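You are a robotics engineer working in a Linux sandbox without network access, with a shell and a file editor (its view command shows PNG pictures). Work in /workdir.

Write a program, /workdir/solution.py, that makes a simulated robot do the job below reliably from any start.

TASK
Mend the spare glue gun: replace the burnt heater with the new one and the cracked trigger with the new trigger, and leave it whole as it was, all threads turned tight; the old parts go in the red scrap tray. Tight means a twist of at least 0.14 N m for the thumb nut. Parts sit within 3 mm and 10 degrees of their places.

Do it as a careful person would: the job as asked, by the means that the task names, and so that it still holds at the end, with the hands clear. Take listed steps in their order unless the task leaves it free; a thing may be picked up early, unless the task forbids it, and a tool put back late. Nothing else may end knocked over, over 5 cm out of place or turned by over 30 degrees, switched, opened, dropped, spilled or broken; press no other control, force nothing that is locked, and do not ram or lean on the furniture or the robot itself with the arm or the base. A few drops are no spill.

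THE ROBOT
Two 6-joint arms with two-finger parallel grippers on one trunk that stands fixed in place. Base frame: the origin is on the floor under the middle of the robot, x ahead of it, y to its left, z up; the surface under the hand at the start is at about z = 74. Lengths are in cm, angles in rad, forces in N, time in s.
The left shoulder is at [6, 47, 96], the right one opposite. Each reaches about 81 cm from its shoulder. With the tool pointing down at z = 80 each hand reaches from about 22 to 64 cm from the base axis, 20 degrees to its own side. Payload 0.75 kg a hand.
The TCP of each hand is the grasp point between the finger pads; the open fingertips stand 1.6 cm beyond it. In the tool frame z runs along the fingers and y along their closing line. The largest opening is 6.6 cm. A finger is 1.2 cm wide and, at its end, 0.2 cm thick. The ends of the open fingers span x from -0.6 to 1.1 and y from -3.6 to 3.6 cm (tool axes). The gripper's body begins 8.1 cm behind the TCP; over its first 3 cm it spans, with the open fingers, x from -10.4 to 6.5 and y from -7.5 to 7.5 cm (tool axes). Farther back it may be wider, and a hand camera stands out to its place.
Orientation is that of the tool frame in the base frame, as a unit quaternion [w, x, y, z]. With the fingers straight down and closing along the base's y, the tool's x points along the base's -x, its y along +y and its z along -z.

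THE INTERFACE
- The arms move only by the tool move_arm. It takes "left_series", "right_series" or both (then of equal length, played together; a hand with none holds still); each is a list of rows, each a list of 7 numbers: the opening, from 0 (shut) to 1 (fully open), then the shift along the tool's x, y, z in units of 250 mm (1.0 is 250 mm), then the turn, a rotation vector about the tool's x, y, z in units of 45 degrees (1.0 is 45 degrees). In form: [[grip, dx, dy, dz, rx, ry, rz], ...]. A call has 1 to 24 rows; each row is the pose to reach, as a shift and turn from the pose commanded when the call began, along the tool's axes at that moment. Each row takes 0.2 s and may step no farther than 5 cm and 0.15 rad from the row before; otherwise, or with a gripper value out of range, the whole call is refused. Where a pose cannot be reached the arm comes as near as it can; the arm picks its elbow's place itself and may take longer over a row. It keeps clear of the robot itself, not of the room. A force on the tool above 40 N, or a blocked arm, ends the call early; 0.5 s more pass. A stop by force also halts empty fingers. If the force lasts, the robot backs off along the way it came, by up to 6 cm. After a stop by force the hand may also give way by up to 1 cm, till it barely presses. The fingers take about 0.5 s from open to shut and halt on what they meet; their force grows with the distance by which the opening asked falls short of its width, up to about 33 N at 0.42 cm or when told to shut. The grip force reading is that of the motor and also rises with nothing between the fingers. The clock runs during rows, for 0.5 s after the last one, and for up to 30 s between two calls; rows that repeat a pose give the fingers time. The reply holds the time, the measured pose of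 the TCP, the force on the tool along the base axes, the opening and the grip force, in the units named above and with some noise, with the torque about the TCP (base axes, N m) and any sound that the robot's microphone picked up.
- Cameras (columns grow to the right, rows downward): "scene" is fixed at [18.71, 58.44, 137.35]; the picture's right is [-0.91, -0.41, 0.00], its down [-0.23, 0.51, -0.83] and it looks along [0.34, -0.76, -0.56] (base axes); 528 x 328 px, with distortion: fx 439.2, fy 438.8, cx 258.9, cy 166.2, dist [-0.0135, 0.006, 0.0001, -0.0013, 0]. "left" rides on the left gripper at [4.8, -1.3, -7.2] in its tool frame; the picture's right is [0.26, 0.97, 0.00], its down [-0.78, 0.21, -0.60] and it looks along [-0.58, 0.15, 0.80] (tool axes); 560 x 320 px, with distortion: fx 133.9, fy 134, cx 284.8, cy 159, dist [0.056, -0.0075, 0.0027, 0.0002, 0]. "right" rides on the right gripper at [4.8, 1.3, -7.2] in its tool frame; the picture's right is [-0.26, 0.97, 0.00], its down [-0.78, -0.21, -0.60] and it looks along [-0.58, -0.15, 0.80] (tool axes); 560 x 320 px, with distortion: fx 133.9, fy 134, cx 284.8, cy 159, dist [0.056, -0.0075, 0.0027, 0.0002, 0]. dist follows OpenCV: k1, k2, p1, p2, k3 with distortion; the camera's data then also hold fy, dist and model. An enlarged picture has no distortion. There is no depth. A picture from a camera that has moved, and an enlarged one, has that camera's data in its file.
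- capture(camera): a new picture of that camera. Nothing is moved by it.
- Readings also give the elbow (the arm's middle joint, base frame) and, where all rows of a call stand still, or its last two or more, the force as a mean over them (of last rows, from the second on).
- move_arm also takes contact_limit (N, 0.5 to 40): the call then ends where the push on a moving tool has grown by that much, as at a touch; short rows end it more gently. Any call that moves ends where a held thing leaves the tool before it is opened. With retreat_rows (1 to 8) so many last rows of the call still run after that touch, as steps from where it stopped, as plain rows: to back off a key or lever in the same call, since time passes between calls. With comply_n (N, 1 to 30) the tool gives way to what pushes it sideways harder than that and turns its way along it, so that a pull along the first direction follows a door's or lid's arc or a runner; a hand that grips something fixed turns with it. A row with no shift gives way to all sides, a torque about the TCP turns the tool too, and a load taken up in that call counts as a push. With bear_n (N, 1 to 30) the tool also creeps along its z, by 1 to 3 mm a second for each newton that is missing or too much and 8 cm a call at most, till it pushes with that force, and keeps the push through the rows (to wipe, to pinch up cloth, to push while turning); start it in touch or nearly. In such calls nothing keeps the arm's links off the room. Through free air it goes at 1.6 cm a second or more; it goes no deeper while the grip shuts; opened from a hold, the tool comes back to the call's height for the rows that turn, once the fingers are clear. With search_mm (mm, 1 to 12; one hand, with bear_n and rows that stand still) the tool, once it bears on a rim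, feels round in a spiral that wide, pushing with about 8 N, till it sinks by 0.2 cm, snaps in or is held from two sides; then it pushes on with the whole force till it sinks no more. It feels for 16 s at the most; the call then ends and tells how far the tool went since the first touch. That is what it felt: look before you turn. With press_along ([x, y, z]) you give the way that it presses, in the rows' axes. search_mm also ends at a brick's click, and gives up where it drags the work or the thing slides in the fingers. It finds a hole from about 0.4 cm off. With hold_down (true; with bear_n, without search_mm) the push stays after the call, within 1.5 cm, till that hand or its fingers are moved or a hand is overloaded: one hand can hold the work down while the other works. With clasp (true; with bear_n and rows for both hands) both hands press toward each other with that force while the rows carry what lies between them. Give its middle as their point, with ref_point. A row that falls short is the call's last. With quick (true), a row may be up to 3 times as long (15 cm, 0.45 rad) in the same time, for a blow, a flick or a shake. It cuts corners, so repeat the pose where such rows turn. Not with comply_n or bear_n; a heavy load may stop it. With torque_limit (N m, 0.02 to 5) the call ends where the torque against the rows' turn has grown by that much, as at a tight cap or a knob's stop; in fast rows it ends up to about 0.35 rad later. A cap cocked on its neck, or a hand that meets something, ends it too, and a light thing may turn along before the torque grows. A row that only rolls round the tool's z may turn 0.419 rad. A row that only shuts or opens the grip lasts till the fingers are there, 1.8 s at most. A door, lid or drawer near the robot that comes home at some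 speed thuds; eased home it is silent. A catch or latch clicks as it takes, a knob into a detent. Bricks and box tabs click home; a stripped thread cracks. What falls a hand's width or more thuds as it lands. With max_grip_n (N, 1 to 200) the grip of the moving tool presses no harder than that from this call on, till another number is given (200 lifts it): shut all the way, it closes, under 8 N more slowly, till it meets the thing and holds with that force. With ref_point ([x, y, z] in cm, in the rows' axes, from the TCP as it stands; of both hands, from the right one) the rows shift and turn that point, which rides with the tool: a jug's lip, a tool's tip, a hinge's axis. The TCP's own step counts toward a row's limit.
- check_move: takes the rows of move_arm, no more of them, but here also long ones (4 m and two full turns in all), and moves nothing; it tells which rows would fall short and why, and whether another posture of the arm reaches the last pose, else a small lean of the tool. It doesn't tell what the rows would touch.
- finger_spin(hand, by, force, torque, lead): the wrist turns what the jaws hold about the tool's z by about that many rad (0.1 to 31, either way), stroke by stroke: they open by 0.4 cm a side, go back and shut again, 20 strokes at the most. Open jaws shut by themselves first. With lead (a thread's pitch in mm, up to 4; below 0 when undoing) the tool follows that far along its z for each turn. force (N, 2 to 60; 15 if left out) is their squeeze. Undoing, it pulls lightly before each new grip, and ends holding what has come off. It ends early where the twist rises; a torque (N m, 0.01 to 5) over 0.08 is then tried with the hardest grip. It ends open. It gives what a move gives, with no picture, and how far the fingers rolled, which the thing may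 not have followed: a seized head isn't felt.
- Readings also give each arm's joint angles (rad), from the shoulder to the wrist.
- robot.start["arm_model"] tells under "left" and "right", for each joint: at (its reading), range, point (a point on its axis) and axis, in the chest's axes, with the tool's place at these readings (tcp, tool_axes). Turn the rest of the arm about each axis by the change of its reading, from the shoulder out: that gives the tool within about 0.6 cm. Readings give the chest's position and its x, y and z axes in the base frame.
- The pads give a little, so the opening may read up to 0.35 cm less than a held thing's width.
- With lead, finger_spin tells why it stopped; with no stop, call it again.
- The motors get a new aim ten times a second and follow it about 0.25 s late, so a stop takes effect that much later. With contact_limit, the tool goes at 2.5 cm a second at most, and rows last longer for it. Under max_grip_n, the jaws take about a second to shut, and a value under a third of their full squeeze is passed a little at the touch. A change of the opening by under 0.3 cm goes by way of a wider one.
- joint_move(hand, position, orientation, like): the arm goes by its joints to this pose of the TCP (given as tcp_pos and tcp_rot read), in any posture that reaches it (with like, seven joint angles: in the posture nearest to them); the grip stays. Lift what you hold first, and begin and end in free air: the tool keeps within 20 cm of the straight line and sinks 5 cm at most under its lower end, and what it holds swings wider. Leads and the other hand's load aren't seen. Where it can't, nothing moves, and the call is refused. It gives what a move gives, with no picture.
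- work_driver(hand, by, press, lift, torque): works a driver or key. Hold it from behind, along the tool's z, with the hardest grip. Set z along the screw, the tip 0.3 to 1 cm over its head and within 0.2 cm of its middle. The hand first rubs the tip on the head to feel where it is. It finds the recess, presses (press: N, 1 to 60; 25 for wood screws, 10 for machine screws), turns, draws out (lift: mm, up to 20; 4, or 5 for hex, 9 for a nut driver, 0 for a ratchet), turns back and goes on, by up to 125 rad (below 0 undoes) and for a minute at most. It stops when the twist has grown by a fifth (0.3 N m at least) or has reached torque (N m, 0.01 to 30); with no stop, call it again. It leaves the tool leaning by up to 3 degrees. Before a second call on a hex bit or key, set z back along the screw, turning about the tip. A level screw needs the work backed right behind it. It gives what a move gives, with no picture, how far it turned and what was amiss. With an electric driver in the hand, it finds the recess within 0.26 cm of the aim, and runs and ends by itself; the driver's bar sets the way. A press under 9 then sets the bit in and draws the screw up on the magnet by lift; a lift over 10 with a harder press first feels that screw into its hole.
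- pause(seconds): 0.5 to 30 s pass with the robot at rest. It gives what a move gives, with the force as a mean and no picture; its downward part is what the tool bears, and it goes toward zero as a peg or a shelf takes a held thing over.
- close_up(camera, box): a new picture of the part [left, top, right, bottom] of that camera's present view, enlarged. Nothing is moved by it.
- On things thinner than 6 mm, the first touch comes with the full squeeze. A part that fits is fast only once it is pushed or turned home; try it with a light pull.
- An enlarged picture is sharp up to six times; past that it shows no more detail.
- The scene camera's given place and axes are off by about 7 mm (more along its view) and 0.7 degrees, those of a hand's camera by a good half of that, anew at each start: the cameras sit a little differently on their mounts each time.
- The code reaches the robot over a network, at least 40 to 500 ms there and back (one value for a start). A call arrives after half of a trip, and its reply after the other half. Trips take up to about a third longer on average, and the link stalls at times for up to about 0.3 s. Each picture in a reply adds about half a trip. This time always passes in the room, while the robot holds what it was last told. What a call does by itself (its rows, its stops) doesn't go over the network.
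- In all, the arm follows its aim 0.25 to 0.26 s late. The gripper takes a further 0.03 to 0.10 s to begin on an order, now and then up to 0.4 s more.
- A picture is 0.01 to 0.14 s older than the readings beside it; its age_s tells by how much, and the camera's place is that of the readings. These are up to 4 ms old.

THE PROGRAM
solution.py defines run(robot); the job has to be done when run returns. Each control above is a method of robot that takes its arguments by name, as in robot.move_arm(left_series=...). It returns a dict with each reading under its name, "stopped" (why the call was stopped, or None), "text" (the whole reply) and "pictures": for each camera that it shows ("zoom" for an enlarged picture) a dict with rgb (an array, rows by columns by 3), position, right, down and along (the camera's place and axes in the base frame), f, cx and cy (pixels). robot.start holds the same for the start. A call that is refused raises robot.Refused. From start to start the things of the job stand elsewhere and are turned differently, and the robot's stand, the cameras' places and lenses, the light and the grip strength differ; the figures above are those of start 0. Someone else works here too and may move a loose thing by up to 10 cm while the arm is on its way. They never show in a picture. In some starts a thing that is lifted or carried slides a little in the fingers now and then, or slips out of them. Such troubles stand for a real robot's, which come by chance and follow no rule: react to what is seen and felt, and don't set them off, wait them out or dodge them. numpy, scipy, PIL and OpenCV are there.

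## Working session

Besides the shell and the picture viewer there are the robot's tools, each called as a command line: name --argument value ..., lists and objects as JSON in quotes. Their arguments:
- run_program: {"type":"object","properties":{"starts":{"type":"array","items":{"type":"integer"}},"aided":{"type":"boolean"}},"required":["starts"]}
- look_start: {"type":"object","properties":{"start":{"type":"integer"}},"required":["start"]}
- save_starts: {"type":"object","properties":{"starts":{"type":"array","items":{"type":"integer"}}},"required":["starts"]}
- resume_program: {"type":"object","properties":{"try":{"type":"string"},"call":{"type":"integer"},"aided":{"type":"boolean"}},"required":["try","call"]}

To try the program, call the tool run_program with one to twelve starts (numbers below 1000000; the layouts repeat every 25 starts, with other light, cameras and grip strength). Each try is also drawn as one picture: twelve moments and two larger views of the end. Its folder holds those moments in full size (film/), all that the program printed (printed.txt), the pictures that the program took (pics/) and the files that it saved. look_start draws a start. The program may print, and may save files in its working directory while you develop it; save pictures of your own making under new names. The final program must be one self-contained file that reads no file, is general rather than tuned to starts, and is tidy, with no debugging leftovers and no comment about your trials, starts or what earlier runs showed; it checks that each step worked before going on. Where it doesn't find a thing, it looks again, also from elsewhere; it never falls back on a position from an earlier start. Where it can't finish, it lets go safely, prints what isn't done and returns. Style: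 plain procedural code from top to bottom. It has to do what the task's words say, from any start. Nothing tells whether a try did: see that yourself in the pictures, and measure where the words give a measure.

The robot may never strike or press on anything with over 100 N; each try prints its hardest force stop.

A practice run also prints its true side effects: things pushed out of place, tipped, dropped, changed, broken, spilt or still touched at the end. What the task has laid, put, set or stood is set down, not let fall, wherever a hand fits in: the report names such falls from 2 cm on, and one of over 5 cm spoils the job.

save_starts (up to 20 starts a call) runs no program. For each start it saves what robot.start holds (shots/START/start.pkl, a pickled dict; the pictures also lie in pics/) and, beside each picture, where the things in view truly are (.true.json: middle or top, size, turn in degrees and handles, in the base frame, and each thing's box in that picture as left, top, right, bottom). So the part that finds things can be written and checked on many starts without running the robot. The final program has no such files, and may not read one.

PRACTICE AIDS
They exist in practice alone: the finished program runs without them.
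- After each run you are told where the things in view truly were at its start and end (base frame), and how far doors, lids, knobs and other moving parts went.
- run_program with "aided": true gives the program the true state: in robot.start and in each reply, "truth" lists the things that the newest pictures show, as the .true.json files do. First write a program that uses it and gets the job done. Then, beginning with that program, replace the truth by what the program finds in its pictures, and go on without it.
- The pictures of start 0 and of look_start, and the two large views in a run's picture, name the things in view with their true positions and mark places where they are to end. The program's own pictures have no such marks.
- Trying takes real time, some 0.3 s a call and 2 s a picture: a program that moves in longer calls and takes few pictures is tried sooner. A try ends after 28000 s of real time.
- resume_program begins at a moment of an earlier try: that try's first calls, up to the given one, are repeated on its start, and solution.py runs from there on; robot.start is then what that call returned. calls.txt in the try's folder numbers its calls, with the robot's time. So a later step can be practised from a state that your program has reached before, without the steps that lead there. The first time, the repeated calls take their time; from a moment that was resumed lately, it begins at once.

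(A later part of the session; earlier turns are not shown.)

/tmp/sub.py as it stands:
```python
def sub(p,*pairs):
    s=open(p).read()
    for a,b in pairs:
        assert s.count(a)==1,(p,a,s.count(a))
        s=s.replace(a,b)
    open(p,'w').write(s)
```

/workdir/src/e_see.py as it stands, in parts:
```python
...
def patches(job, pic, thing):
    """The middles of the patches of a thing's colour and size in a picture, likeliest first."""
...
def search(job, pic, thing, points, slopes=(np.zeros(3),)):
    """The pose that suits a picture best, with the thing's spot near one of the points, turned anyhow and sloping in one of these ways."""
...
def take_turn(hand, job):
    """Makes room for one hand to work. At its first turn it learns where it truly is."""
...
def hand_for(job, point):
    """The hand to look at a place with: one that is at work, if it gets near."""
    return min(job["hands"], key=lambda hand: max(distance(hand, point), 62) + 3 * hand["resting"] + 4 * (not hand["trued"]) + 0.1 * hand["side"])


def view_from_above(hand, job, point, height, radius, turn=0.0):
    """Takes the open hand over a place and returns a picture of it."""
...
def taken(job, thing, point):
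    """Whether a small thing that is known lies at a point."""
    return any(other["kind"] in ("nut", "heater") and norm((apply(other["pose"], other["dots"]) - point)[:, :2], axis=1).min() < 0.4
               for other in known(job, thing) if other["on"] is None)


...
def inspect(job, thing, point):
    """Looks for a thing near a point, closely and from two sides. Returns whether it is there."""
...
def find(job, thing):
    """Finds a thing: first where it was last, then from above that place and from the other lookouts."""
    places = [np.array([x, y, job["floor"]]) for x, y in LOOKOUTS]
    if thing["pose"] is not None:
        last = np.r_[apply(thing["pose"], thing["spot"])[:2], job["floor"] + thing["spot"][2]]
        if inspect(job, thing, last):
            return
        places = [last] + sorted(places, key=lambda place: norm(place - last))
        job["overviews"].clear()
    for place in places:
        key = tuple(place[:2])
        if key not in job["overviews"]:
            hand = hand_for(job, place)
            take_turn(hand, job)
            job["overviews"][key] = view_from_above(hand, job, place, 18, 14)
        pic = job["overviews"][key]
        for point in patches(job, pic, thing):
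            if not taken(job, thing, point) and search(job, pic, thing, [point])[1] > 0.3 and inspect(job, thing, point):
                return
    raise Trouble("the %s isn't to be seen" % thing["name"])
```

View /workdir/view/a.png

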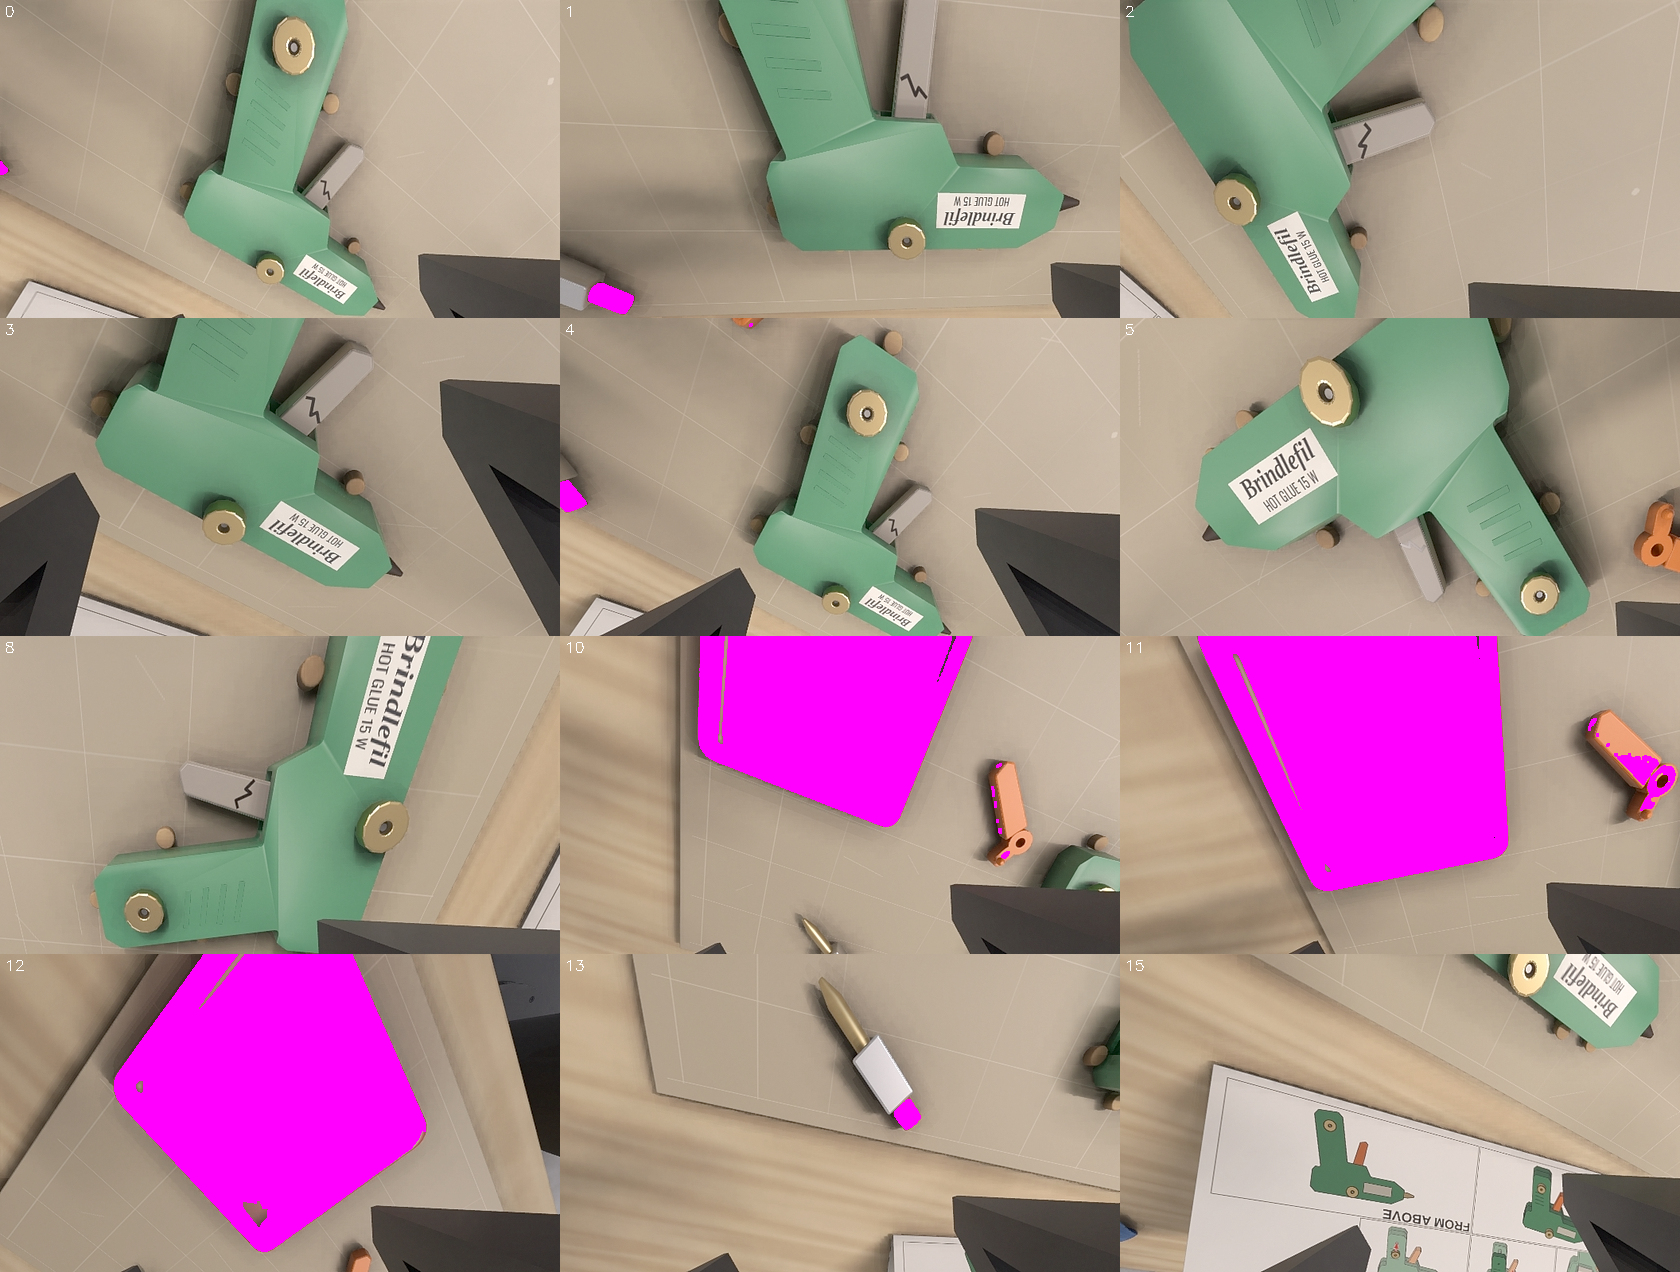

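```bash
cd /workdir && cat /tmp/sub.py && python3 - <<'EOF'
exec(open('/tmp/sub.py').read())
sub('/workdir/src/e_see.py',
('''    """Finds a thing: first where it was last, then from above that place and from the other lookouts."""''',
 '''    """Finds a thing: first where it was last, then from above that place and from the other lookouts.

    It may have been moved meanwhile, so the round is made again, with new pictures and the hand turned."""'''),
('''    for place in places:
        key = tuple(place[:2])
        if key not in job["overviews"]:
            hand = hand_for(job, place)
            take_turn(hand, job)
            job["overviews"][key] = view_from_above(hand, job, place, 18, 14)
        pic = job["overviews"][key]
        for point in patches(job, pic, thing):
            if not taken(job, thing, point) and search(job, pic, thing, [point])[1] > 0.3 and inspect(job, thing, point):
                return
''','''    for turn in (0, 60, -60):
        for place in places:
            key = tuple(place[:2])
            if key not in job["overviews"]:
                hand = hand_for(job, place)
                take_turn(hand, job)
                job["overviews"][key] = view_from_above(hand, job, place, 18, 14, turn)
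            pic = job["overviews"][key]
            for point in patches(job, pic, thing):
                if not taken(job, thing, point) and search(job, pic, thing, [point])[1] > (0.2 if turn else 0.3) and inspect(job, thing, point):
                    return
        job["overviews"].clear()
'''))
EOF
sed -n 195,215p runs/047_start253/printed.txt | cut -c1-250; sed -n 138,156p runs/047_start261/printed.txt | cut -c1-250
```

```text
def sub(p,*pairs):
    s=open(p).read()
    for a,b in pairs:
        assert s.count(a)==1,(p,a,s.count(a))
        s=s.replace(a,b)
    open(p,'w').write(s)
   gun [41.88  0.38 75.19] rv[  0.   -0.  -89.5] 0.8
   see new trigger [0.43 2.21 0.35] rv[ 0.1  0.  -0.5] 0.65 level [0.01 0.01 0.12] 0.68 loose [0.   0.07 0.13] rv[ 3.4 -0.   0. ] 0.8
## checkpoint 04 at call 371, t=579.0
   next: put back link 
   gun [41.93  0.44 75.19] rv[  0.1   0.  -89.5] 0.8
   see feeder [4.23 4.86 0.33] rv[0.  0.  0.3] 0.85 level [ 0.  0. -0.] 0.84 loose [0.01 0.02 0.01] rv[ 1.  -0.3 -0.2] 0.93
  plan link right [ 39.24 -14.32  77.11] rv[-155.8   90.1   -0.3] [45.62 -2.73 77.01] rv[  0.1  -0.  -40.7] True False 579.0
   see link [14.91 -3.51  0.21] rv[ 0.1 -0.2 32.3] 0.0 level [-0.12 -0.16  0.02] 0.01 loose [-0.1  -0.12  0.03] rv[ 0.9 -0.5 -1.8] 0.01
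Again: the link isn't where it was
   inspect link [ 44.09 -18.3   75.49] rv[ -2.9  -2.7 122.9] 3 0.52
  plan link right [ 44.25 -18.59  77.22] rv[ 85.9 158.2   0. ] [45.62 -2.73 77.01] rv[  0.1  -0.  -40.7] True False 591.0
   see link [18.77  2.13  0.26] rv[  -0.5   -0.1 -150.2] 0.67 level [ 0.   -0.   -0.01] 0.68 loose [0.01 0.04 0.02] rv[ 3.  -0.7 -0. ] 0.71
   gripped link 0.98 [ 0.04 -0.01  0.01] [0.   0.03 0.  ] [0.64 0.7  1.52 0.   0.92 1.68]
   load [-0.03 -0.02 -0.  ] rv[-0.   0.1  0.7] 0.77 loose [-0.03  0.01  0.03] rv[-0.1 -0.8 -0.5] 0.76
   gun [41.93  0.43 75.28] rv[ -0.   -0.1 -89.5] 0.8
   load [ 0.   -0.01 -0.  ] rv[-0.   0.   0.1] 0.83 loose [-0.01  0.    0.04] rv[-0.1 -0.3 -0.2] 0.85
   gun [41.89  0.35 75.33] rv[ -0.   -0.  -89.9] 0.78
   lower [-0.12 -0.1  -0.35] ([0.02, -0.0, 0.32], 1.2) ([0.09, 0.01, 0.28], -0.4) ([0.13, 0.01, -0.11], 7.6)
   gun [41.87  0.34 75.35] rv[ -0.  -0. -90.] 0.76
   see link [3.16 3.79 1.82] rv[-0.  0. 48.] 0.81 level [-0.01  0.01 -0.04] 0.82 loose [-0.05  0.   -0.12] rv[-2.1  2.   0.3] 0.86
## checkpoint 03 at call 410, t=622.8
   gun [31.32 -3.79 75.19] rv[  0.    0.  -88.6] 0.74
   lower [-0.04 -0.02 -0.16] ([-0.04, -0.13, 0.64], 1.8) ([-0.05, -0.04, 0.4], 1.0) ([0.0, -0.03, 0.01], 2.0) ([0.05, 0.06, 0.0], 4.4) ([0.09, 0.12, -0.02], 9.6)
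   gun [31.39 -3.72 75.16] rv[ -0.   -0.  -88.4] 0.68
   see new heater [-4.13  4.98  0.3 ] rv[ 0.1  0.1 -0.1] 0.73 level [-0.    0.   -0.01] 0.74 loose [-0.04 -0.07  0.05] rv[-3.4  1.  -0.3] 0.73
## checkpoint 05 at call 284, t=426.7
   next: put in new trigger 
  plan new trigger right [ 46.78 -34.24  76.29] rv[129.5 125.1   0. ] [33.65 -4.09 75.51] rv[ -0.   -0.  -88.4] True False 426.7
   see new trigger [28.5  14.63 -0.96] rv[ 0.3 -0.1 95.1] 0.82 level [0. 0. 0.] 0.83 loose [0.01 0.   0.  ] rv[ 0.  -0.5 -0. ] 0.83
Again: the fingers don't get round the new trigger
  plan new trigger right [ 48.58 -31.27  76.5 ] rv[-24.2 170.1   1.8] [ 43.09 -36.36  75.17] rv[  -0.    -0.  -148.4] True True 438.8
   see new trigger [28.45 14.55 -1.04] rv[ 0.2  0.3 95.2] 0.79 level [-0.   -0.   -0.01] 0.81 loose [-0.01  0.    0.  ] rv[0.1 0.6 0. ] 0.81
   gripped new trigger 0.84 [-0.05 -0.03  0.11] [-0.02  0.03  0.14] [ 0.36  0.59  1.78 -0.    0.64  0.07]
   load [0.04 0.   0.04] rv[-0.4 -0.9  0.4] 0.7 loose [-0.02  0.03 -0.11] rv[ 0.2 -1.1 -0.6] 0.73
   lower [0.07 0.03 0.07] ([0.04, 0.05, 0.21], 4.4) ([0.05, -0.01, 0.13], 14.5)
   see new trigger [32.88 10.87  0.13] rv[ -0.1   0.5 -59.8] 0.81 level [-0.01  0.    0.01] 0.82 loose [-0.02  0.    0.01] rv[ 0.   0.7 -0. ] 0.82
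  plan new trigger right [ 42.05 -33.89  77.42] rv[-149.6   99.2    0.3] [33.65 -4.09 75.51] rv[ -0.   -0.  -88.4] True False 463.4
   see new trigger [32.87 10.6   0.15] rv[ -0.2   0.6 -59.9] 0.78 level [ 0. -0.  0.] 0.78 loose [-0. -0. -0.] rv[-0.1  0.1  0. ] 0.78
   gripped new trigger 1.41 [ 0.08  0.05 -0.05] [ 0.01 -0.03 -0.05] [ 0.34  0.46  1.98  0.01  0.7  -1.64]
   load [ 0.04  0.13 -0.  ] rv[ 0.3  0.1 -0. ] 0.72 loose [ 0.12 -0.    0.11] rv[0.6 1.4 0.3] 0.76
```

run_program --starts '[257,262,265,272,274]'

```text
start 257: the program ran to its end; ended at 1409 s after 681 calls; force stops 0; side effects: none; picture: runs/048_start257/film.png
truly, at the start (base frame, cm): new heater middle [51.9, -22.7, 76.2], turned 51.0 degrees; new trigger middle [36.7, -14.9, 76.2], turned -34.0 degrees; glue gun cover middle [43.2, -0.7, 77.3], turned -90.0 degrees; thumb nut middle [49.4, -1.5, 78.7], turned -90.0 degrees; thumb nut middle [38.8, -6.2, 78.7], turned -90.0 degrees; burnt heater middle [48.2, 4.4, 76.5], turned -90.0 degrees; cracked trigger middle [43.2, -1.6, 76.4], turned -90.0 degrees; red scrap tray top [33.5, -28.5, 75.6], turned 90.0 degrees; red scrap tray middle [33.5, -28.5, 76.4], turned -90.0 degrees; beige project board middle [40.5, 0.0, 75.0], turned -90.0 degrees; glue gun body middle [43.2, -0.8, 77.1], turned -90.0 degrees; glue gun leaflet middle [70.9, 4.5, 87.3], turned -82.0 degrees
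truly, at the end (base frame, cm): new heater middle [48.2, 4.3, 76.5], turned -91.0 degrees; new trigger middle [43.1, -1.7, 76.4], turned -90.0 degrees; glue gun cover middle [43.2, -0.7, 77.3], turned -91.0 degrees; thumb nut middle [49.4, -1.6, 78.7], turned 135.0 degrees; thumb nut middle [38.7, -6.1, 78.7], turned 113.0 degrees; burnt heater middle [34.2, -24.9, 76.6], turned 0.0 degrees; cracked trigger middle [35.6, -31.9, 76.6], turned -92.0 degrees; red scrap tray top [33.5, -28.5, 75.6], turned 90.0 degrees; red scrap tray middle [33.5, -28.5, 76.4], turned -90.0 degrees
46 75.14] rv[ -0.   0. -91.] 0.98
   nut [38.12 -5.83 78.43] 3.288 0.69
   stroke [0.12 0.19] [0.11 0.22] 1.92 -0.5 1289.0
   left 1275 1125
   gun [42.63 -0.43 75.14] rv[ -0.   0. -91.] 0.99
   nut [38.09 -5.81 78.37] 3.223 0.65
   stroke [ 0.09 -0.11] [ 0.04 -0.12] 1.84 0.0 1300.1
   left 980 836
   gun [42.64 -0.49 75.15] rv[ -0.    0.  -91.2] 0.98
   nut [38.08 -5.85 78.31] 3.16 0.7
   stroke [ 0.15 -0.01] [ 0.05 -0.01] 1.74 0.2 1310.0
   left 685 550
   gun [42.54 -0.5  75.14] rv[  0.    0.  -90.5] 0.98
   nut [38.04 -5.91 78.23] 3.084 0.66
   stroke [ 0.16 -0.03] [0.1 0. ] 1.89 -0.1 1319.7
   left 390 209
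   gun [42.67 -0.49 75.14] rv[ -0.   -0.1 -91.1] 0.76
   nut [38.11 -5.84 78.11] 2.963 0.69
   stroke [ 0.06 -0.12] [ 0.03 -0.1 ] 1.79 0.6 1328.2
   left 285 -147
   gun [42.64 -0.45 75.13] rv[ -0.   -0.1 -91. ] 0.76
   nut [38.1  -5.82 78.04] 2.908 0.81
   stroke [ 0.05 -0.08] [ 0.04 -0.21] 1.89 6.5 1339.4
   step 41 -0.01 1.89 [ 0.01 -0.08] -3.7
   step 28 0.06 1.89 [ 0.04 -0.06] -3.3
   step 15 0.02 1.88 [ 0.06 -0.06] -3.8
   step 2 0.0 1.88 [ 0.08 -0.07] -3.9
   step -11 0.0 1.88 [ 0.09 -0.04] -3.8
   step -24 0.03 1.88 [ 0.13 -0.02] 0.1
   step -37 0.01 1.88 [ 0.09 -0.11] 0.3
   step -50 0.02 1.88 [ 0.11 -0.12] 0.2
   step -60 0.03 1.88 [ 0.1  -0.11] -0.7
   twist 0.03 1352.2
   gun [42.64 -0.48 75.15] rv[ -0.1  -0.1 -90.8] 0.76
   nut [38.11 -5.86 78.03] 2.873 0.75
   stroke [ 0.11 -0.14] [ 0.14 -0.15] 1.87 7.1 1361.0
   step 41 0.0 1.87 [ 0.11 -0.03] -3.9
   step 28 0.06 1.87 [ 0.05 -0.01] -4.0
   step 15 0.03 1.87 [0.07 0.  ] -3.0
   step 2 0.02 1.87 [ 0.12 -0.01] -4.0
   step -11 0.03 1.87 [0.15 0.02] 1.3
   step -24 0.03 1.86 [ 0.15 -0.02] -0.3
   step -37 -0.01 1.86 [ 0.17 -0.06] 1.1
   step -50 0.03 1.86 [ 0.17 -0.07] 1.6
   step -60 0.04 1.86 [ 0.19 -0.06] 1.4
   twist 0.04 1374.1
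   gun [42.56 -0.51 75.15] rv[ -0.1  -0.1 -90.2] 0.74
   nut [38.09 -5.94 78.01] 2.854 0.72
   stroke [0.04 0.09] [0.07 0.09] 1.79 6.5 1385.1
   step 41 0.04 1.79 [0.07 0.03] -2.2
   step 28 0.04 1.79 [0.05 0.03] -2.7
   step 15 0.21 1.79 [0.06 0.04] -1.0
   step 9 0.19 1.79 [0.07 0.04] -0.8
   step 3 0.23 1.79 [0.1  0.04] -0.1
   step -3 0.21 1.79 [0.09 0.02] 0.0
   step -9 0.28 1.8 [0.07 0.03] -0.1
   step -15 0.23 1.84 [0.04 0.05] -0.6
   step -21 0.29 1.84 [ 0.1 -0. ] 3.2
   twist 0.28 1397.5
   gun [42.61 -0.43 75.16] rv[ -0.   -0.  -91.1] 0.77
   nut [38.05 -5.79 78.12] 2.96 0.67
## checkpoint 00 at call 679, t=1402.8
   next:   
The glue gun is mended.

start 262: the program ran to its end; ended at 1088 s after 702 calls; force stops 0; side effects: none; picture: runs/048_start262/film.png
truly, at the start (base frame, cm): new heater middle [46.3, -21.3, 76.2], turned -109.0 degrees; new trigger middle [57.9, -29.2, 75.6], turned -172.0 degrees; glue gun cover middle [43.2, -0.7, 77.3], turned -90.0 degrees; thumb nut middle [49.4, -1.5, 78.7], turned -90.0 degrees; thumb nut middle [38.8, -6.2, 78.7], turned -90.0 degrees; burnt heater middle [48.2, 4.4, 76.5], turned -90.0 degrees; cracked trigger middle [43.2, -1.6, 76.4], turned -90.0 degrees; red scrap tray top [32.8, -24.1, 75.6], turned 80.0 degrees; red scrap tray middle [32.8, -24.1, 76.4], turned -100.0 degrees; beige project board middle [40.5, 0.0, 75.0], turned -90.0 degrees; glue gun body middle [43.2, -0.8, 77.1], turned -90.0 degrees; glue gun leaflet middle [72.1, 0.2, 87.3], turned -81.0 degrees
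truly, at the end (base frame, cm): new heater middle [48.3, 4.3, 76.5], turned -91.0 degrees; new trigger middle [43.2, -1.4, 76.4], turned -95.0 degrees; glue gun cover middle [43.3, -0.7, 77.3], turned -91.0 degrees; thumb nut middle [49.4, -1.5, 78.7], turned -64.0 degrees; thumb nut middle [38.7, -6.1, 78.7], turned 114.0 degrees; burnt heater middle [34.3, -20.7, 76.6], turned -10.0 degrees; cracked trigger middle [34.4, -27.7, 76.6], turned -100.0 degrees; red scrap tray top [32.8, -24.1, 75.6], turned 80.0 degrees; red scrap tray middle [32.8, -24.1, 76.4], turned -100.0 degrees
1
   stroke [ 0.03 -0.04] [ 0.03 -0.18] 1.92 4.8 994.0
   left 1275 1412
   gun [43.31 -0.7  75.17] rv[  0.    0.  -90.7] 0.98
   nut [38.79 -6.1  78.46] 3.293 0.58
   stroke [ 0.11 -0.06] [ 0.05 -0.09] 1.87 3.8 1002.3
   left 980 1114
   gun [43.26 -0.69 75.18] rv[ -0.    0.  -90.7] 0.99
   nut [38.74 -6.08 78.42] 3.237 0.61
   stroke [0.07 0.04] [0.01 0.02] 1.79 0.9 1010.5
   left 685 859
   gun [43.21 -0.76 75.16] rv[  0.    0.  -90.3] 0.98
   nut [38.73 -6.18 78.32] 3.165 0.62
   stroke [0.11 0.14] [0.12 0.12] 1.88 0.0 1019.0
   left 390 537
   gun [43.2  -0.69 75.16] rv[  0.1   0.1 -90.2] 0.62
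   nut [38.74 -6.14 78.24] 3.087 0.65
   stroke [ 0.03 -0.05] [0.09 0.01] 1.81 0.7 1025.8
   left 285 375
   gun [43.2  -0.63 75.16] rv[  0.1   0.1 -90.5] 0.64
   nut [38.7  -6.05 78.21] 3.057 0.69
   stroke [ 0.1  -0.04] [ 0.05 -0.06] 1.86 9.4 1034.2
   step 41 0.01 1.86 [0.03 0.04] -1.5
   step 28 -0.02 1.86 [0.06 0.  ] 0.9
   step 15 0.05 1.86 [0.08 0.  ] -1.6
   step 2 0.03 1.86 [0.1  0.02] -2.8
   step -11 0.01 1.86 [ 0.13 -0.01] -0.5
   step -24 0.0 1.86 [ 0.18 -0.02] 5.0
   step -37 0.02 1.86 [ 0.19 -0.02] 5.2
   step -50 0.03 1.86 [ 0.19 -0.04] 5.7
   step -60 0.01 1.86 [ 0.2  -0.05] 5.4
   twist 0.03 1043.1
   gun [43.17 -0.72 75.17] rv[  0.1   0.1 -89.7] 0.65
   nut [38.76 -6.2  78.16] 2.997 0.66
   stroke [0.06 0.09] [0.18 0.09] 1.84 8.4 1052.7
   step 41 -0.01 1.84 [0.14 0.01] -2.5
   step 28 0.02 1.88 [0.13 0.01] -3.5
   step 15 -0.01 1.88 [0.13 0.  ] -2.4
   step 2 0.0 1.81 [0.14 0.01] 0.0
   step -11 0.0 1.77 [0.04 0.  ] -0.6
   step -24 0.02 1.77 [ 0.1  -0.02] 2.9
   step -37 -0.01 1.76 [ 0.13 -0.02] 3.8
   step -50 0.0 1.76 [ 0.14 -0.02] 2.5
   step -60 0.01 1.76 [ 0.15 -0.02] 3.0
   twist 0.02 1061.6
   gun [43.26 -0.62 75.17] rv[  0.1   0.1 -90.4] 0.6
   nut [38.77 -6.05 78.13] 2.967 0.74
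   stroke [0.07 0.05] [0.11 0.06] 1.88 7.7 1070.5
   step 41 0.0 1.88 [ 0.1  -0.01] -1.8
   step 28 0.08 1.88 [ 0.04 -0.02] -2.7
   step 15 0.1 1.88 [ 0.07 -0.02] -2.4
   step 2 0.14 1.88 [0.08 0.  ] -3.8
   step -4 0.17 1.88 [0.09 0.06] 0.5
   step -10 0.24 1.89 [ 0.1  -0.03] 1.4
   step -16 0.21 1.88 [ 0.04 -0.01] -0.2
   step -22 0.15 1.92 [ 0.04 -0.01] 3.5
   step -28 0.08 1.88 [ 0.06 -0.  ] -2.9
   step -41 0.09 1.8 [0.06 0.01] 2.4
   step -54 0.3 1.8 [ 0.11 -0.  ] 2.6
   twist 0.24 1081.0
   gun [43.32 -0.69 75.19] rv[  0.    0.1 -90.8] 0.71
   nut [38.8  -6.08 78.12] 2.929 0.55
## checkpoint 00 at call 700, t=1084.0
   next:   
The glue gun is mended.

start 265: the program ran to its end; ended at 1157 s after 719 calls; force stops 0; side effects: none; picture: runs/048_start265/film.png
truly, at the start (base frame, cm): new heater middle [50.0, -15.6, 76.2], turned -105.0 degrees; new trigger middle [30.6, -17.2, 76.2], turned 108.0 degrees; glue gun cover middle [43.3, -0.7, 77.3], turned -90.0 degrees; thumb nut middle [49.4, -1.5, 78.7], turned -90.0 degrees; thumb nut middle [38.8, -6.2, 78.7], turned -90.0 degrees; burnt heater middle [48.2, 4.4, 76.5], turned -90.0 degrees; cracked trigger middle [43.2, -1.6, 76.4], turned -90.0 degrees; red scrap tray top [33.5, -28.5, 75.6], turned 90.0 degrees; beige project board middle [40.5, 0.0, 75.0], turned -90.0 degrees; glue gun body middle [43.3, -0.7, 77.1], turned -90.0 degrees; red scrap tray middle [33.5, -28.5, 76.4], turned -90.0 degrees; glue gun leaflet middle [72.8, -3.3, 87.3], turned -80.0 degrees
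truly, at the end (base frame, cm): new heater middle [48.3, 4.4, 76.5], turned -91.0 degrees; new trigger middle [43.1, -1.5, 76.4], turned -94.0 degrees; glue gun cover middle [43.2, -0.7, 77.3], turned -91.0 degrees; thumb nut middle [49.4, -1.6, 78.7], turned -39.0 degrees; thumb nut middle [38.7, -6.1, 78.7], turned 116.0 degrees; burnt heater middle [34.0, -25.0, 76.6], turned 0.0 degrees; cracked trigger middle [35.5, -31.9, 76.6], turned -89.0 degrees; red scrap tray top [33.5, -28.5, 75.6], turned 90.0 degrees; red scrap tray middle [33.5, -28.5, 76.4], turned -90.0 degrees
 1.87 2.5 1058.2
   left 1275 985
   gun [44.49 -1.52 75.22] rv[  0.   -0.  -92.5] 0.98
   nut [39.81 -6.77 78.44] 3.213 0.6
   stroke [0.05 0.04] [0.08 0.09] 1.74 1.0 1067.6
   left 980 670
   gun [44.51 -1.48 75.21] rv[  0.    0.  -92.5] 0.98
   nut [39.83 -6.73 78.36] 3.147 0.59
   stroke [ 0.08 -0.08] [ 0.11 -0.07] 1.89 0.0 1076.7
   left 685 375
   gun [44.53 -1.49 75.2 ] rv[  0.   -0.  -92.7] 0.99
   nut [39.84 -6.73 78.28] 3.077 0.59
   stroke [0.07 0.11] [0.09 0.07] 1.9 5.4 1086.0
   left 390 60
   gun [44.5  -1.42 75.23] rv[  0.   -0.  -92.4] 0.63
   nut [39.83 -6.68 78.22] 2.994 0.6
   stroke [0.07 0.  ] [ 0.14 -0.01] 1.8 0.4 1094.5
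   left 285 -126
   gun [44.46 -1.43 75.22] rv[  0.    0.  -92.3] 0.65
   nut [39.79 -6.7  78.16] 2.947 0.7
   stroke [0.12 0.11] [0.13 0.15] 1.9 2.6 1104.2
   step 41 -0.01 1.9 [ 0.08 -0.01] -2.6
   step 28 0.0 1.9 [ 0.14 -0.02] -2.3
   step 15 0.0 1.9 [ 0.18 -0.01] -4.0
   step 2 0.02 1.9 [0.22 0.  ] -4.0
   step -11 0.0 1.9 [0.24 0.01] -0.3
   step -24 0.0 1.9 [ 0.28 -0.02] 0.4
   step -37 0.03 1.9 [ 0.29 -0.04] 0.9
   step -50 0.0 1.9 [ 0.31 -0.04] 0.1
   step -60 -0.04 1.9 [ 0.32 -0.04] 1.6
   twist 0.02 1113.0
   gun [44.4  -1.51 75.22] rv[  0.   -0.  -91.5] 0.64
   nut [39.82 -6.85 78.12] 2.907 0.68
   stroke [0.05 0.  ] [ 0.11 -0.02] 1.85 1.1 1122.0
   step 41 0.02 1.79 [ 0.07 -0.03] -2.4
   step 28 0.07 1.79 [ 0.09 -0.04] -2.3
   step 15 0.01 1.79 [ 0.1  -0.04] -3.0
   step 2 0.0 1.79 [ 0.12 -0.05] -4.1
   step -11 0.02 1.78 [ 0.17 -0.03] 0.2
   step -24 0.03 1.78 [ 0.13 -0.06] 1.2
   step -37 0.04 1.78 [ 0.14 -0.03] -0.3
   step -50 -0.03 1.78 [ 0.15 -0.06] 1.4
   step -60 0.01 1.78 [ 0.16 -0.05] -0.3
   twist 0.04 1130.9
   gun [44.42 -1.53 75.24] rv[  0.    0.  -91.6] 0.61
   nut [39.82 -6.85 78.14] 2.896 0.68
   stroke [ 0.01 -0.02] [ 0.09 -0.01] 1.87 5.5 1138.9
   step 41 0.02 1.87 [ 0.07 -0.01] -2.1
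   step 28 0.07 1.87 [0.08 0.01] -3.0
   step 15 0.13 1.87 [ 0.09 -0.01] -4.3
   step 9 0.16 1.87 [ 0.09 -0.  ] -3.5
   step 3 0.17 1.87 [ 0.08 -0.  ] -5.2
   step -3 0.17 1.88 [0.09 0.02] -4.1
   step -9 0.22 1.87 [0.06 0.05] -1.3
   step -15 0.13 1.87 [0.11 0.  ] 3.4
   step -21 0.07 1.86 [ 0.14 -0.01] 3.1
   step -34 0.08 1.8 [ 0.15 -0.03] 2.6
   step -47 0.31 1.8 [ 0.16 -0.02] 1.9
   step -53 0.34 1.8 [ 0.17 -0.02] 0.7
   twist 0.31 1150.2
   gun [44.47 -1.46 75.22] rv[  0.1  -0.  -92.1] 0.62
   nut [39.82 -6.74 78.27] 3.051 0.61
## checkpoint 00 at call 717, t=1153.5
   next:   
The glue gun is mended.

start 272: the program ran to its end; ended at 1239 s after 702 calls; force stops 0; side effects: none; picture: runs/048_start272/film.png
truly, at the start (base frame, cm): new heater middle [33.2, -12.3, 76.2], turned 178.0 degrees; new trigger middle [49.5, -28.1, 76.2], turned 82.0 degrees; glue gun cover middle [43.2, -0.7, 77.3], turned -90.0 degrees; thumb nut middle [49.4, -1.5, 78.7], turned -90.0 degrees; thumb nut middle [38.8, -6.2, 78.7], turned -90.0 degrees; burnt heater middle [48.2, 4.4, 76.5], turned -90.0 degrees; cracked trigger middle [43.2, -1.6, 76.4], turned -90.0 degrees; red scrap tray top [33.5, -28.5, 75.6], turned 90.0 degrees; red scrap tray middle [33.5, -28.5, 76.4], turned -90.0 degrees; beige project board middle [40.5, 0.0, 75.0], turned -90.0 degrees; glue gun body middle [43.2, -0.8, 77.1], turned -90.0 degrees
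truly, at the end (base frame, cm): new heater middle [48.2, 4.2, 76.6], turned -90.0 degrees; new trigger middle [43.2, -1.8, 77.0], turned -91.0 degrees; glue gun cover middle [43.3, -0.9, 77.8], turned -90.0 degrees; thumb nut middle [49.5, -1.6, 79.2], turned -78.0 degrees; thumb nut middle [38.9, -6.3, 80.0], turned 156.0 degrees; burnt heater middle [34.3, -24.9, 76.6], turned 1.0 degrees; cracked trigger middle [35.7, -31.8, 76.6], turned -89.0 degrees; red scrap tray top [33.5, -28.5, 75.6], turned 90.0 degrees; red scrap tray middle [33.5, -28.5, 76.4], turned -90.0 degrees
04, 0.71], 5.9)
   load [ 0.01 -0.01 -0.  ] rv[ 0.   0.1 -0.1] 0.52 loose [-0.01 -0.01  0.04] rv[-0.2 -5.2 -0.3] 0.62
   gun [44.94 -2.34 75.37] rv[ -0.   -0.  -91.1] 0.36
   lower [-0.13  0.13  0.05] ([-0.08, 0.15, 0.41], 4.1) ([-0.03, 0.26, 0.36], 8.9)
   load [-0.01 -0.02  0.  ] rv[-0.  -0.2  0.1] 0.47 loose [-0.01 -0.02  0.03] rv[-0.2 -4.4 -0.3] 0.57
   gun [44.98 -2.32 75.32] rv[ -0.1  -0.1 -91.6] 0.68
   lower [-0.03 -0.01 -0.13] ([-0.08, 0.17, 0.44], 5.1) ([-0.06, 0.29, 0.36], 11.9)
   load [-0.03 -0.01 -0.01] rv[ 0. -0.  0.] 0.52 loose [-0.09 -0.03  0.14] rv[ 0.1 -7.8  0.8] 0.58
   gun [44.89 -2.   75.24] rv[  0.    0.  -90.9] 0.73
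   lower [0.15 0.04 0.01] ([0.15, 0.09, 0.7], 3.8) ([0.1, 0.21, 0.61], 7.1)
   load [-0.01  0.02 -0.  ] rv[0. 0. 0.] 0.54 loose [-0.11  0.    0.1 ] rv[ 0.2 -9.1  0.5] 0.6
   gun [44.98 -2.1  75.25] rv[ -0.   -0.  -92.1] 0.65
   lower [0.03 0.12 0.16] ([0.07, 0.21, 0.83], 10.2)
   load [ 0.02  0.   -0.01] rv[ 0.  0. -0.] 0.53 loose [-0.12 -0.    0.06] rv[ 0.1 -7.6  0.1] 0.58
   gun [45.3  -2.23 75.24] rv[  0.   -0.  -93.4] 0.64
   lower [-0.11  0.2   0.14] ([-0.08, 0.27, 0.82], 13.3)
   load [ 0.  0. -0.] rv[0.  0.  0.1] 0.52 loose [-0.11 -0.01  0.08] rv[ 0.2 -8.3  0.3] 0.57
   gun [45.36 -2.22 75.25] rv[ -0.    0.  -93.1] 0.63
   lower [-0.03 -0.01  0.03] ([-0.29, 0.15, 0.28], 7.1) ([-0.3, 0.31, 0.15], 9.5)
   gun [45.06 -1.92 75.3 ] rv[ -0.   -0.  -91.5] 0.67
   see lower nut [ 5.48 -4.28  3.42] rv[-0.  -0.  -0.1] 0.48 level [-0.05  0.01  0.27] 0.5 loose [-0.    0.03  0.57] rv[-2.7 -5.8 -1.2] 0.63
   gun [44.99 -2.03 75.28] rv[  0.   -0.  -91.3] 0.36
   nut [40.59 -7.4  78.69] 3.42 0.23
Again: the lower nut isn't on its stud
   inspect lower nut [44.8  -2.41 76.37] rv[103.9   9.4   7. ] 104 0.55
Again: no hand gets a grip on the lower nut as it lies
Again: no hand gets a grip on the lower nut as it lies
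Again: no hand gets a grip on the lower nut as it lies
Again: no hand gets a grip on the lower nut as it lies
Again: no hand gets a grip on the lower nut as it lies
Again: no hand gets a grip on the lower nut as it lies
Again: no hand gets a grip on the lower nut as it lies
Again: no hand gets a grip on the lower nut as it lies
Again: no hand gets a grip on the lower nut as it lies
Again: no hand gets a grip on the lower nut as it lies
Again: no hand gets a grip on the lower nut as it lies
Again: no hand gets a grip on the lower nut as it lies
Stopped: the lower nut didn't get to its place.
Not done: do up the lower nut

start 274: the program ran to its end; ended at 1045 s after 666 calls; force stops 0; side effects: none; picture: runs/048_start274/film.png
truly, at the start (base frame, cm): new heater middle [52.9, -20.2, 76.2], turned -101.0 degrees; new trigger middle [31.3, -10.5, 76.2], turned -67.0 degrees; glue gun cover middle [43.2, -0.7, 77.3], turned -90.0 degrees; thumb nut middle [49.4, -1.5, 78.7], turned -90.0 degrees; thumb nut middle [38.8, -6.2, 78.7], turned -90.0 degrees; burnt heater middle [48.2, 4.4, 76.5], turned -90.0 degrees; cracked trigger middle [43.2, -1.6, 76.4], turned -90.0 degrees; red scrap tray top [33.5, -28.5, 75.6], turned 90.0 degrees; beige project board middle [40.5, 0.0, 75.0], turned -90.0 degrees; glue gun body middle [43.2, -0.8, 77.1], turned -90.0 degrees; red scrap tray middle [33.5, -28.5, 76.4], turned -90.0 degrees; glue gun leaflet middle [68.8, -10.8, 87.3], turned -91.0 degrees
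truly, at the end (base frame, cm): new heater middle [48.3, 4.3, 76.5], turned -91.0 degrees; new trigger middle [43.2, -1.6, 76.4], turned -92.0 degrees; glue gun cover middle [43.2, -0.8, 77.3], turned -91.0 degrees; thumb nut middle [49.4, -1.6, 78.7], turned 174.0 degrees; thumb nut middle [38.7, -6.1, 78.7], turned 96.0 degrees; burnt heater middle [34.3, -24.9, 76.6], turned 0.0 degrees; cracked trigger middle [35.7, -31.9, 76.6], turned -91.0 degrees; red scrap tray top [33.5, -28.5, 75.6], turned 90.0 degrees; red scrap tray middle [33.5, -28.5, 76.4], turned -90.0 degrees
947.9
   left 1570 1463
   gun [43.92 -1.75 75.2 ] rv[  0.    0.  -92.1] 0.98
   nut [39.27 -7.04 78.48] 3.285 0.68
   stroke [ 0.12 -0.12] [ 0.03 -0.19] 1.83 -0.5 956.5
   left 1275 1195
   gun [43.83 -1.8  75.21] rv[ -0.    0.  -91.5] 0.98
   nut [39.24 -7.14 78.43] 3.22 0.67
   stroke [ 0.16 -0.16] [ 0.16 -0.23] 1.76 1.3 964.6
   left 980 902
   gun [43.83 -1.84 75.22] rv[ -0.    0.  -91.5] 0.99
   nut [39.24 -7.18 78.35] 3.132 0.68
   stroke [0.05 0.  ] [ 0.08 -0.01] 1.91 0.2 973.6
   left 685 509
   gun [43.83 -1.82 75.21] rv[  0.    0.  -91.5] 0.98
   nut [39.24 -7.15 78.3 ] 3.083 0.67
   stroke [0.12 0.05] [0.14 0.02] 1.77 -0.4 982.3
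   left 390 288
   gun [43.85 -1.78 75.21] rv[  0.1   0.1 -91.4] 0.45
   nut [39.27 -7.12 78.31] 3.115 0.69
   stroke [ 0.18 -0.03] [ 0.08 -0.03] 1.91 1.0 988.4
   left 285 621
   gun [43.82 -1.74 75.23] rv[  0.1   0.1 -91.3] 0.48
   nut [39.25 -7.1  78.28] 3.071 0.75
   stroke [0.1  0.01] [ 0.09 -0.04] 1.8 6.8 996.3
   step 41 0.01 1.8 [0.08 0.01] -3.3
   step 28 0.01 1.8 [0.11 0.01] -4.3
   step 15 0.05 1.8 [0.09 0.02] -4.3
   step 2 0.03 1.8 [ 0.12 -0.  ] 2.1
   step -11 -0.01 1.8 [ 0.13 -0.01] 2.4
   step -24 0.05 1.79 [ 0.12 -0.03] 2.2
   step -37 0.01 1.79 [ 0.1  -0.04] 1.5
   step -50 0.02 1.79 [ 0.13 -0.02] 3.1
   step -60 0.03 1.79 [ 0.13 -0.03] 2.8
   twist 0.05 1005.4
   gun [43.83 -1.77 75.24] rv[  0.1   0.1 -91.3] 0.48
   nut [39.25 -7.13 78.23] 3.004 0.73
   stroke [ 0.05 -0.03] [ 0.05 -0.02] 1.89 6.4 1013.5
   step 41 0.04 1.89 [0.04 0.01] -3.0
   step 28 0.05 1.89 [0.05 0.  ] -2.8
   step 15 0.01 1.89 [ 0.04 -0.  ] -2.6
   step 2 0.04 1.89 [0.12 0.05] -3.9
   step -11 0.01 1.89 [ 0.07 -0.01] 1.3
   step -24 0.03 1.89 [ 0.05 -0.01] 1.3
   step -37 0.01 1.89 [ 0.06 -0.03] 2.1
   step -50 0.01 1.88 [ 0.04 -0.03] 0.7
   step -60 0.0 1.88 [ 0.04 -0.03] 0.7
   twist 0.04 1022.5
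   gun [43.81 -1.76 75.23] rv[  0.2   0.1 -91.3] 0.5
   nut [39.23 -7.11 78.2 ] 2.99 0.73
   stroke [ 0.13 -0.08] [ 0.04 -0.07] 1.87 -0.5 1029.7
   step 41 0.0 1.87 [ 0.05 -0.02] -2.9
   step 28 0.09 1.87 [ 0.05 -0.02] -1.7
   step 15 0.05 1.84 [ 0.02 -0.02] -3.4
   step 2 0.11 1.8 [ 0.06 -0.01] -3.5
   step -11 0.19 1.8 [ 0.07 -0.03] 1.7
   step -17 0.25 1.8 [ 0.08 -0.03] 1.9
   step -23 0.23 1.8 [ 0.1  -0.01] -2.6
   step -29 0.3 1.79 [ 0.12 -0.03] 1.4
   twist 0.25 1037.6
   gun [43.91 -1.72 75.25] rv[  0.   0. -92.] 0.55
   nut [39.27 -7.01 78.27] 3.023 0.64
## checkpoint 00 at call 664, t=1040.8
   next:   
The glue gun is mended.
```

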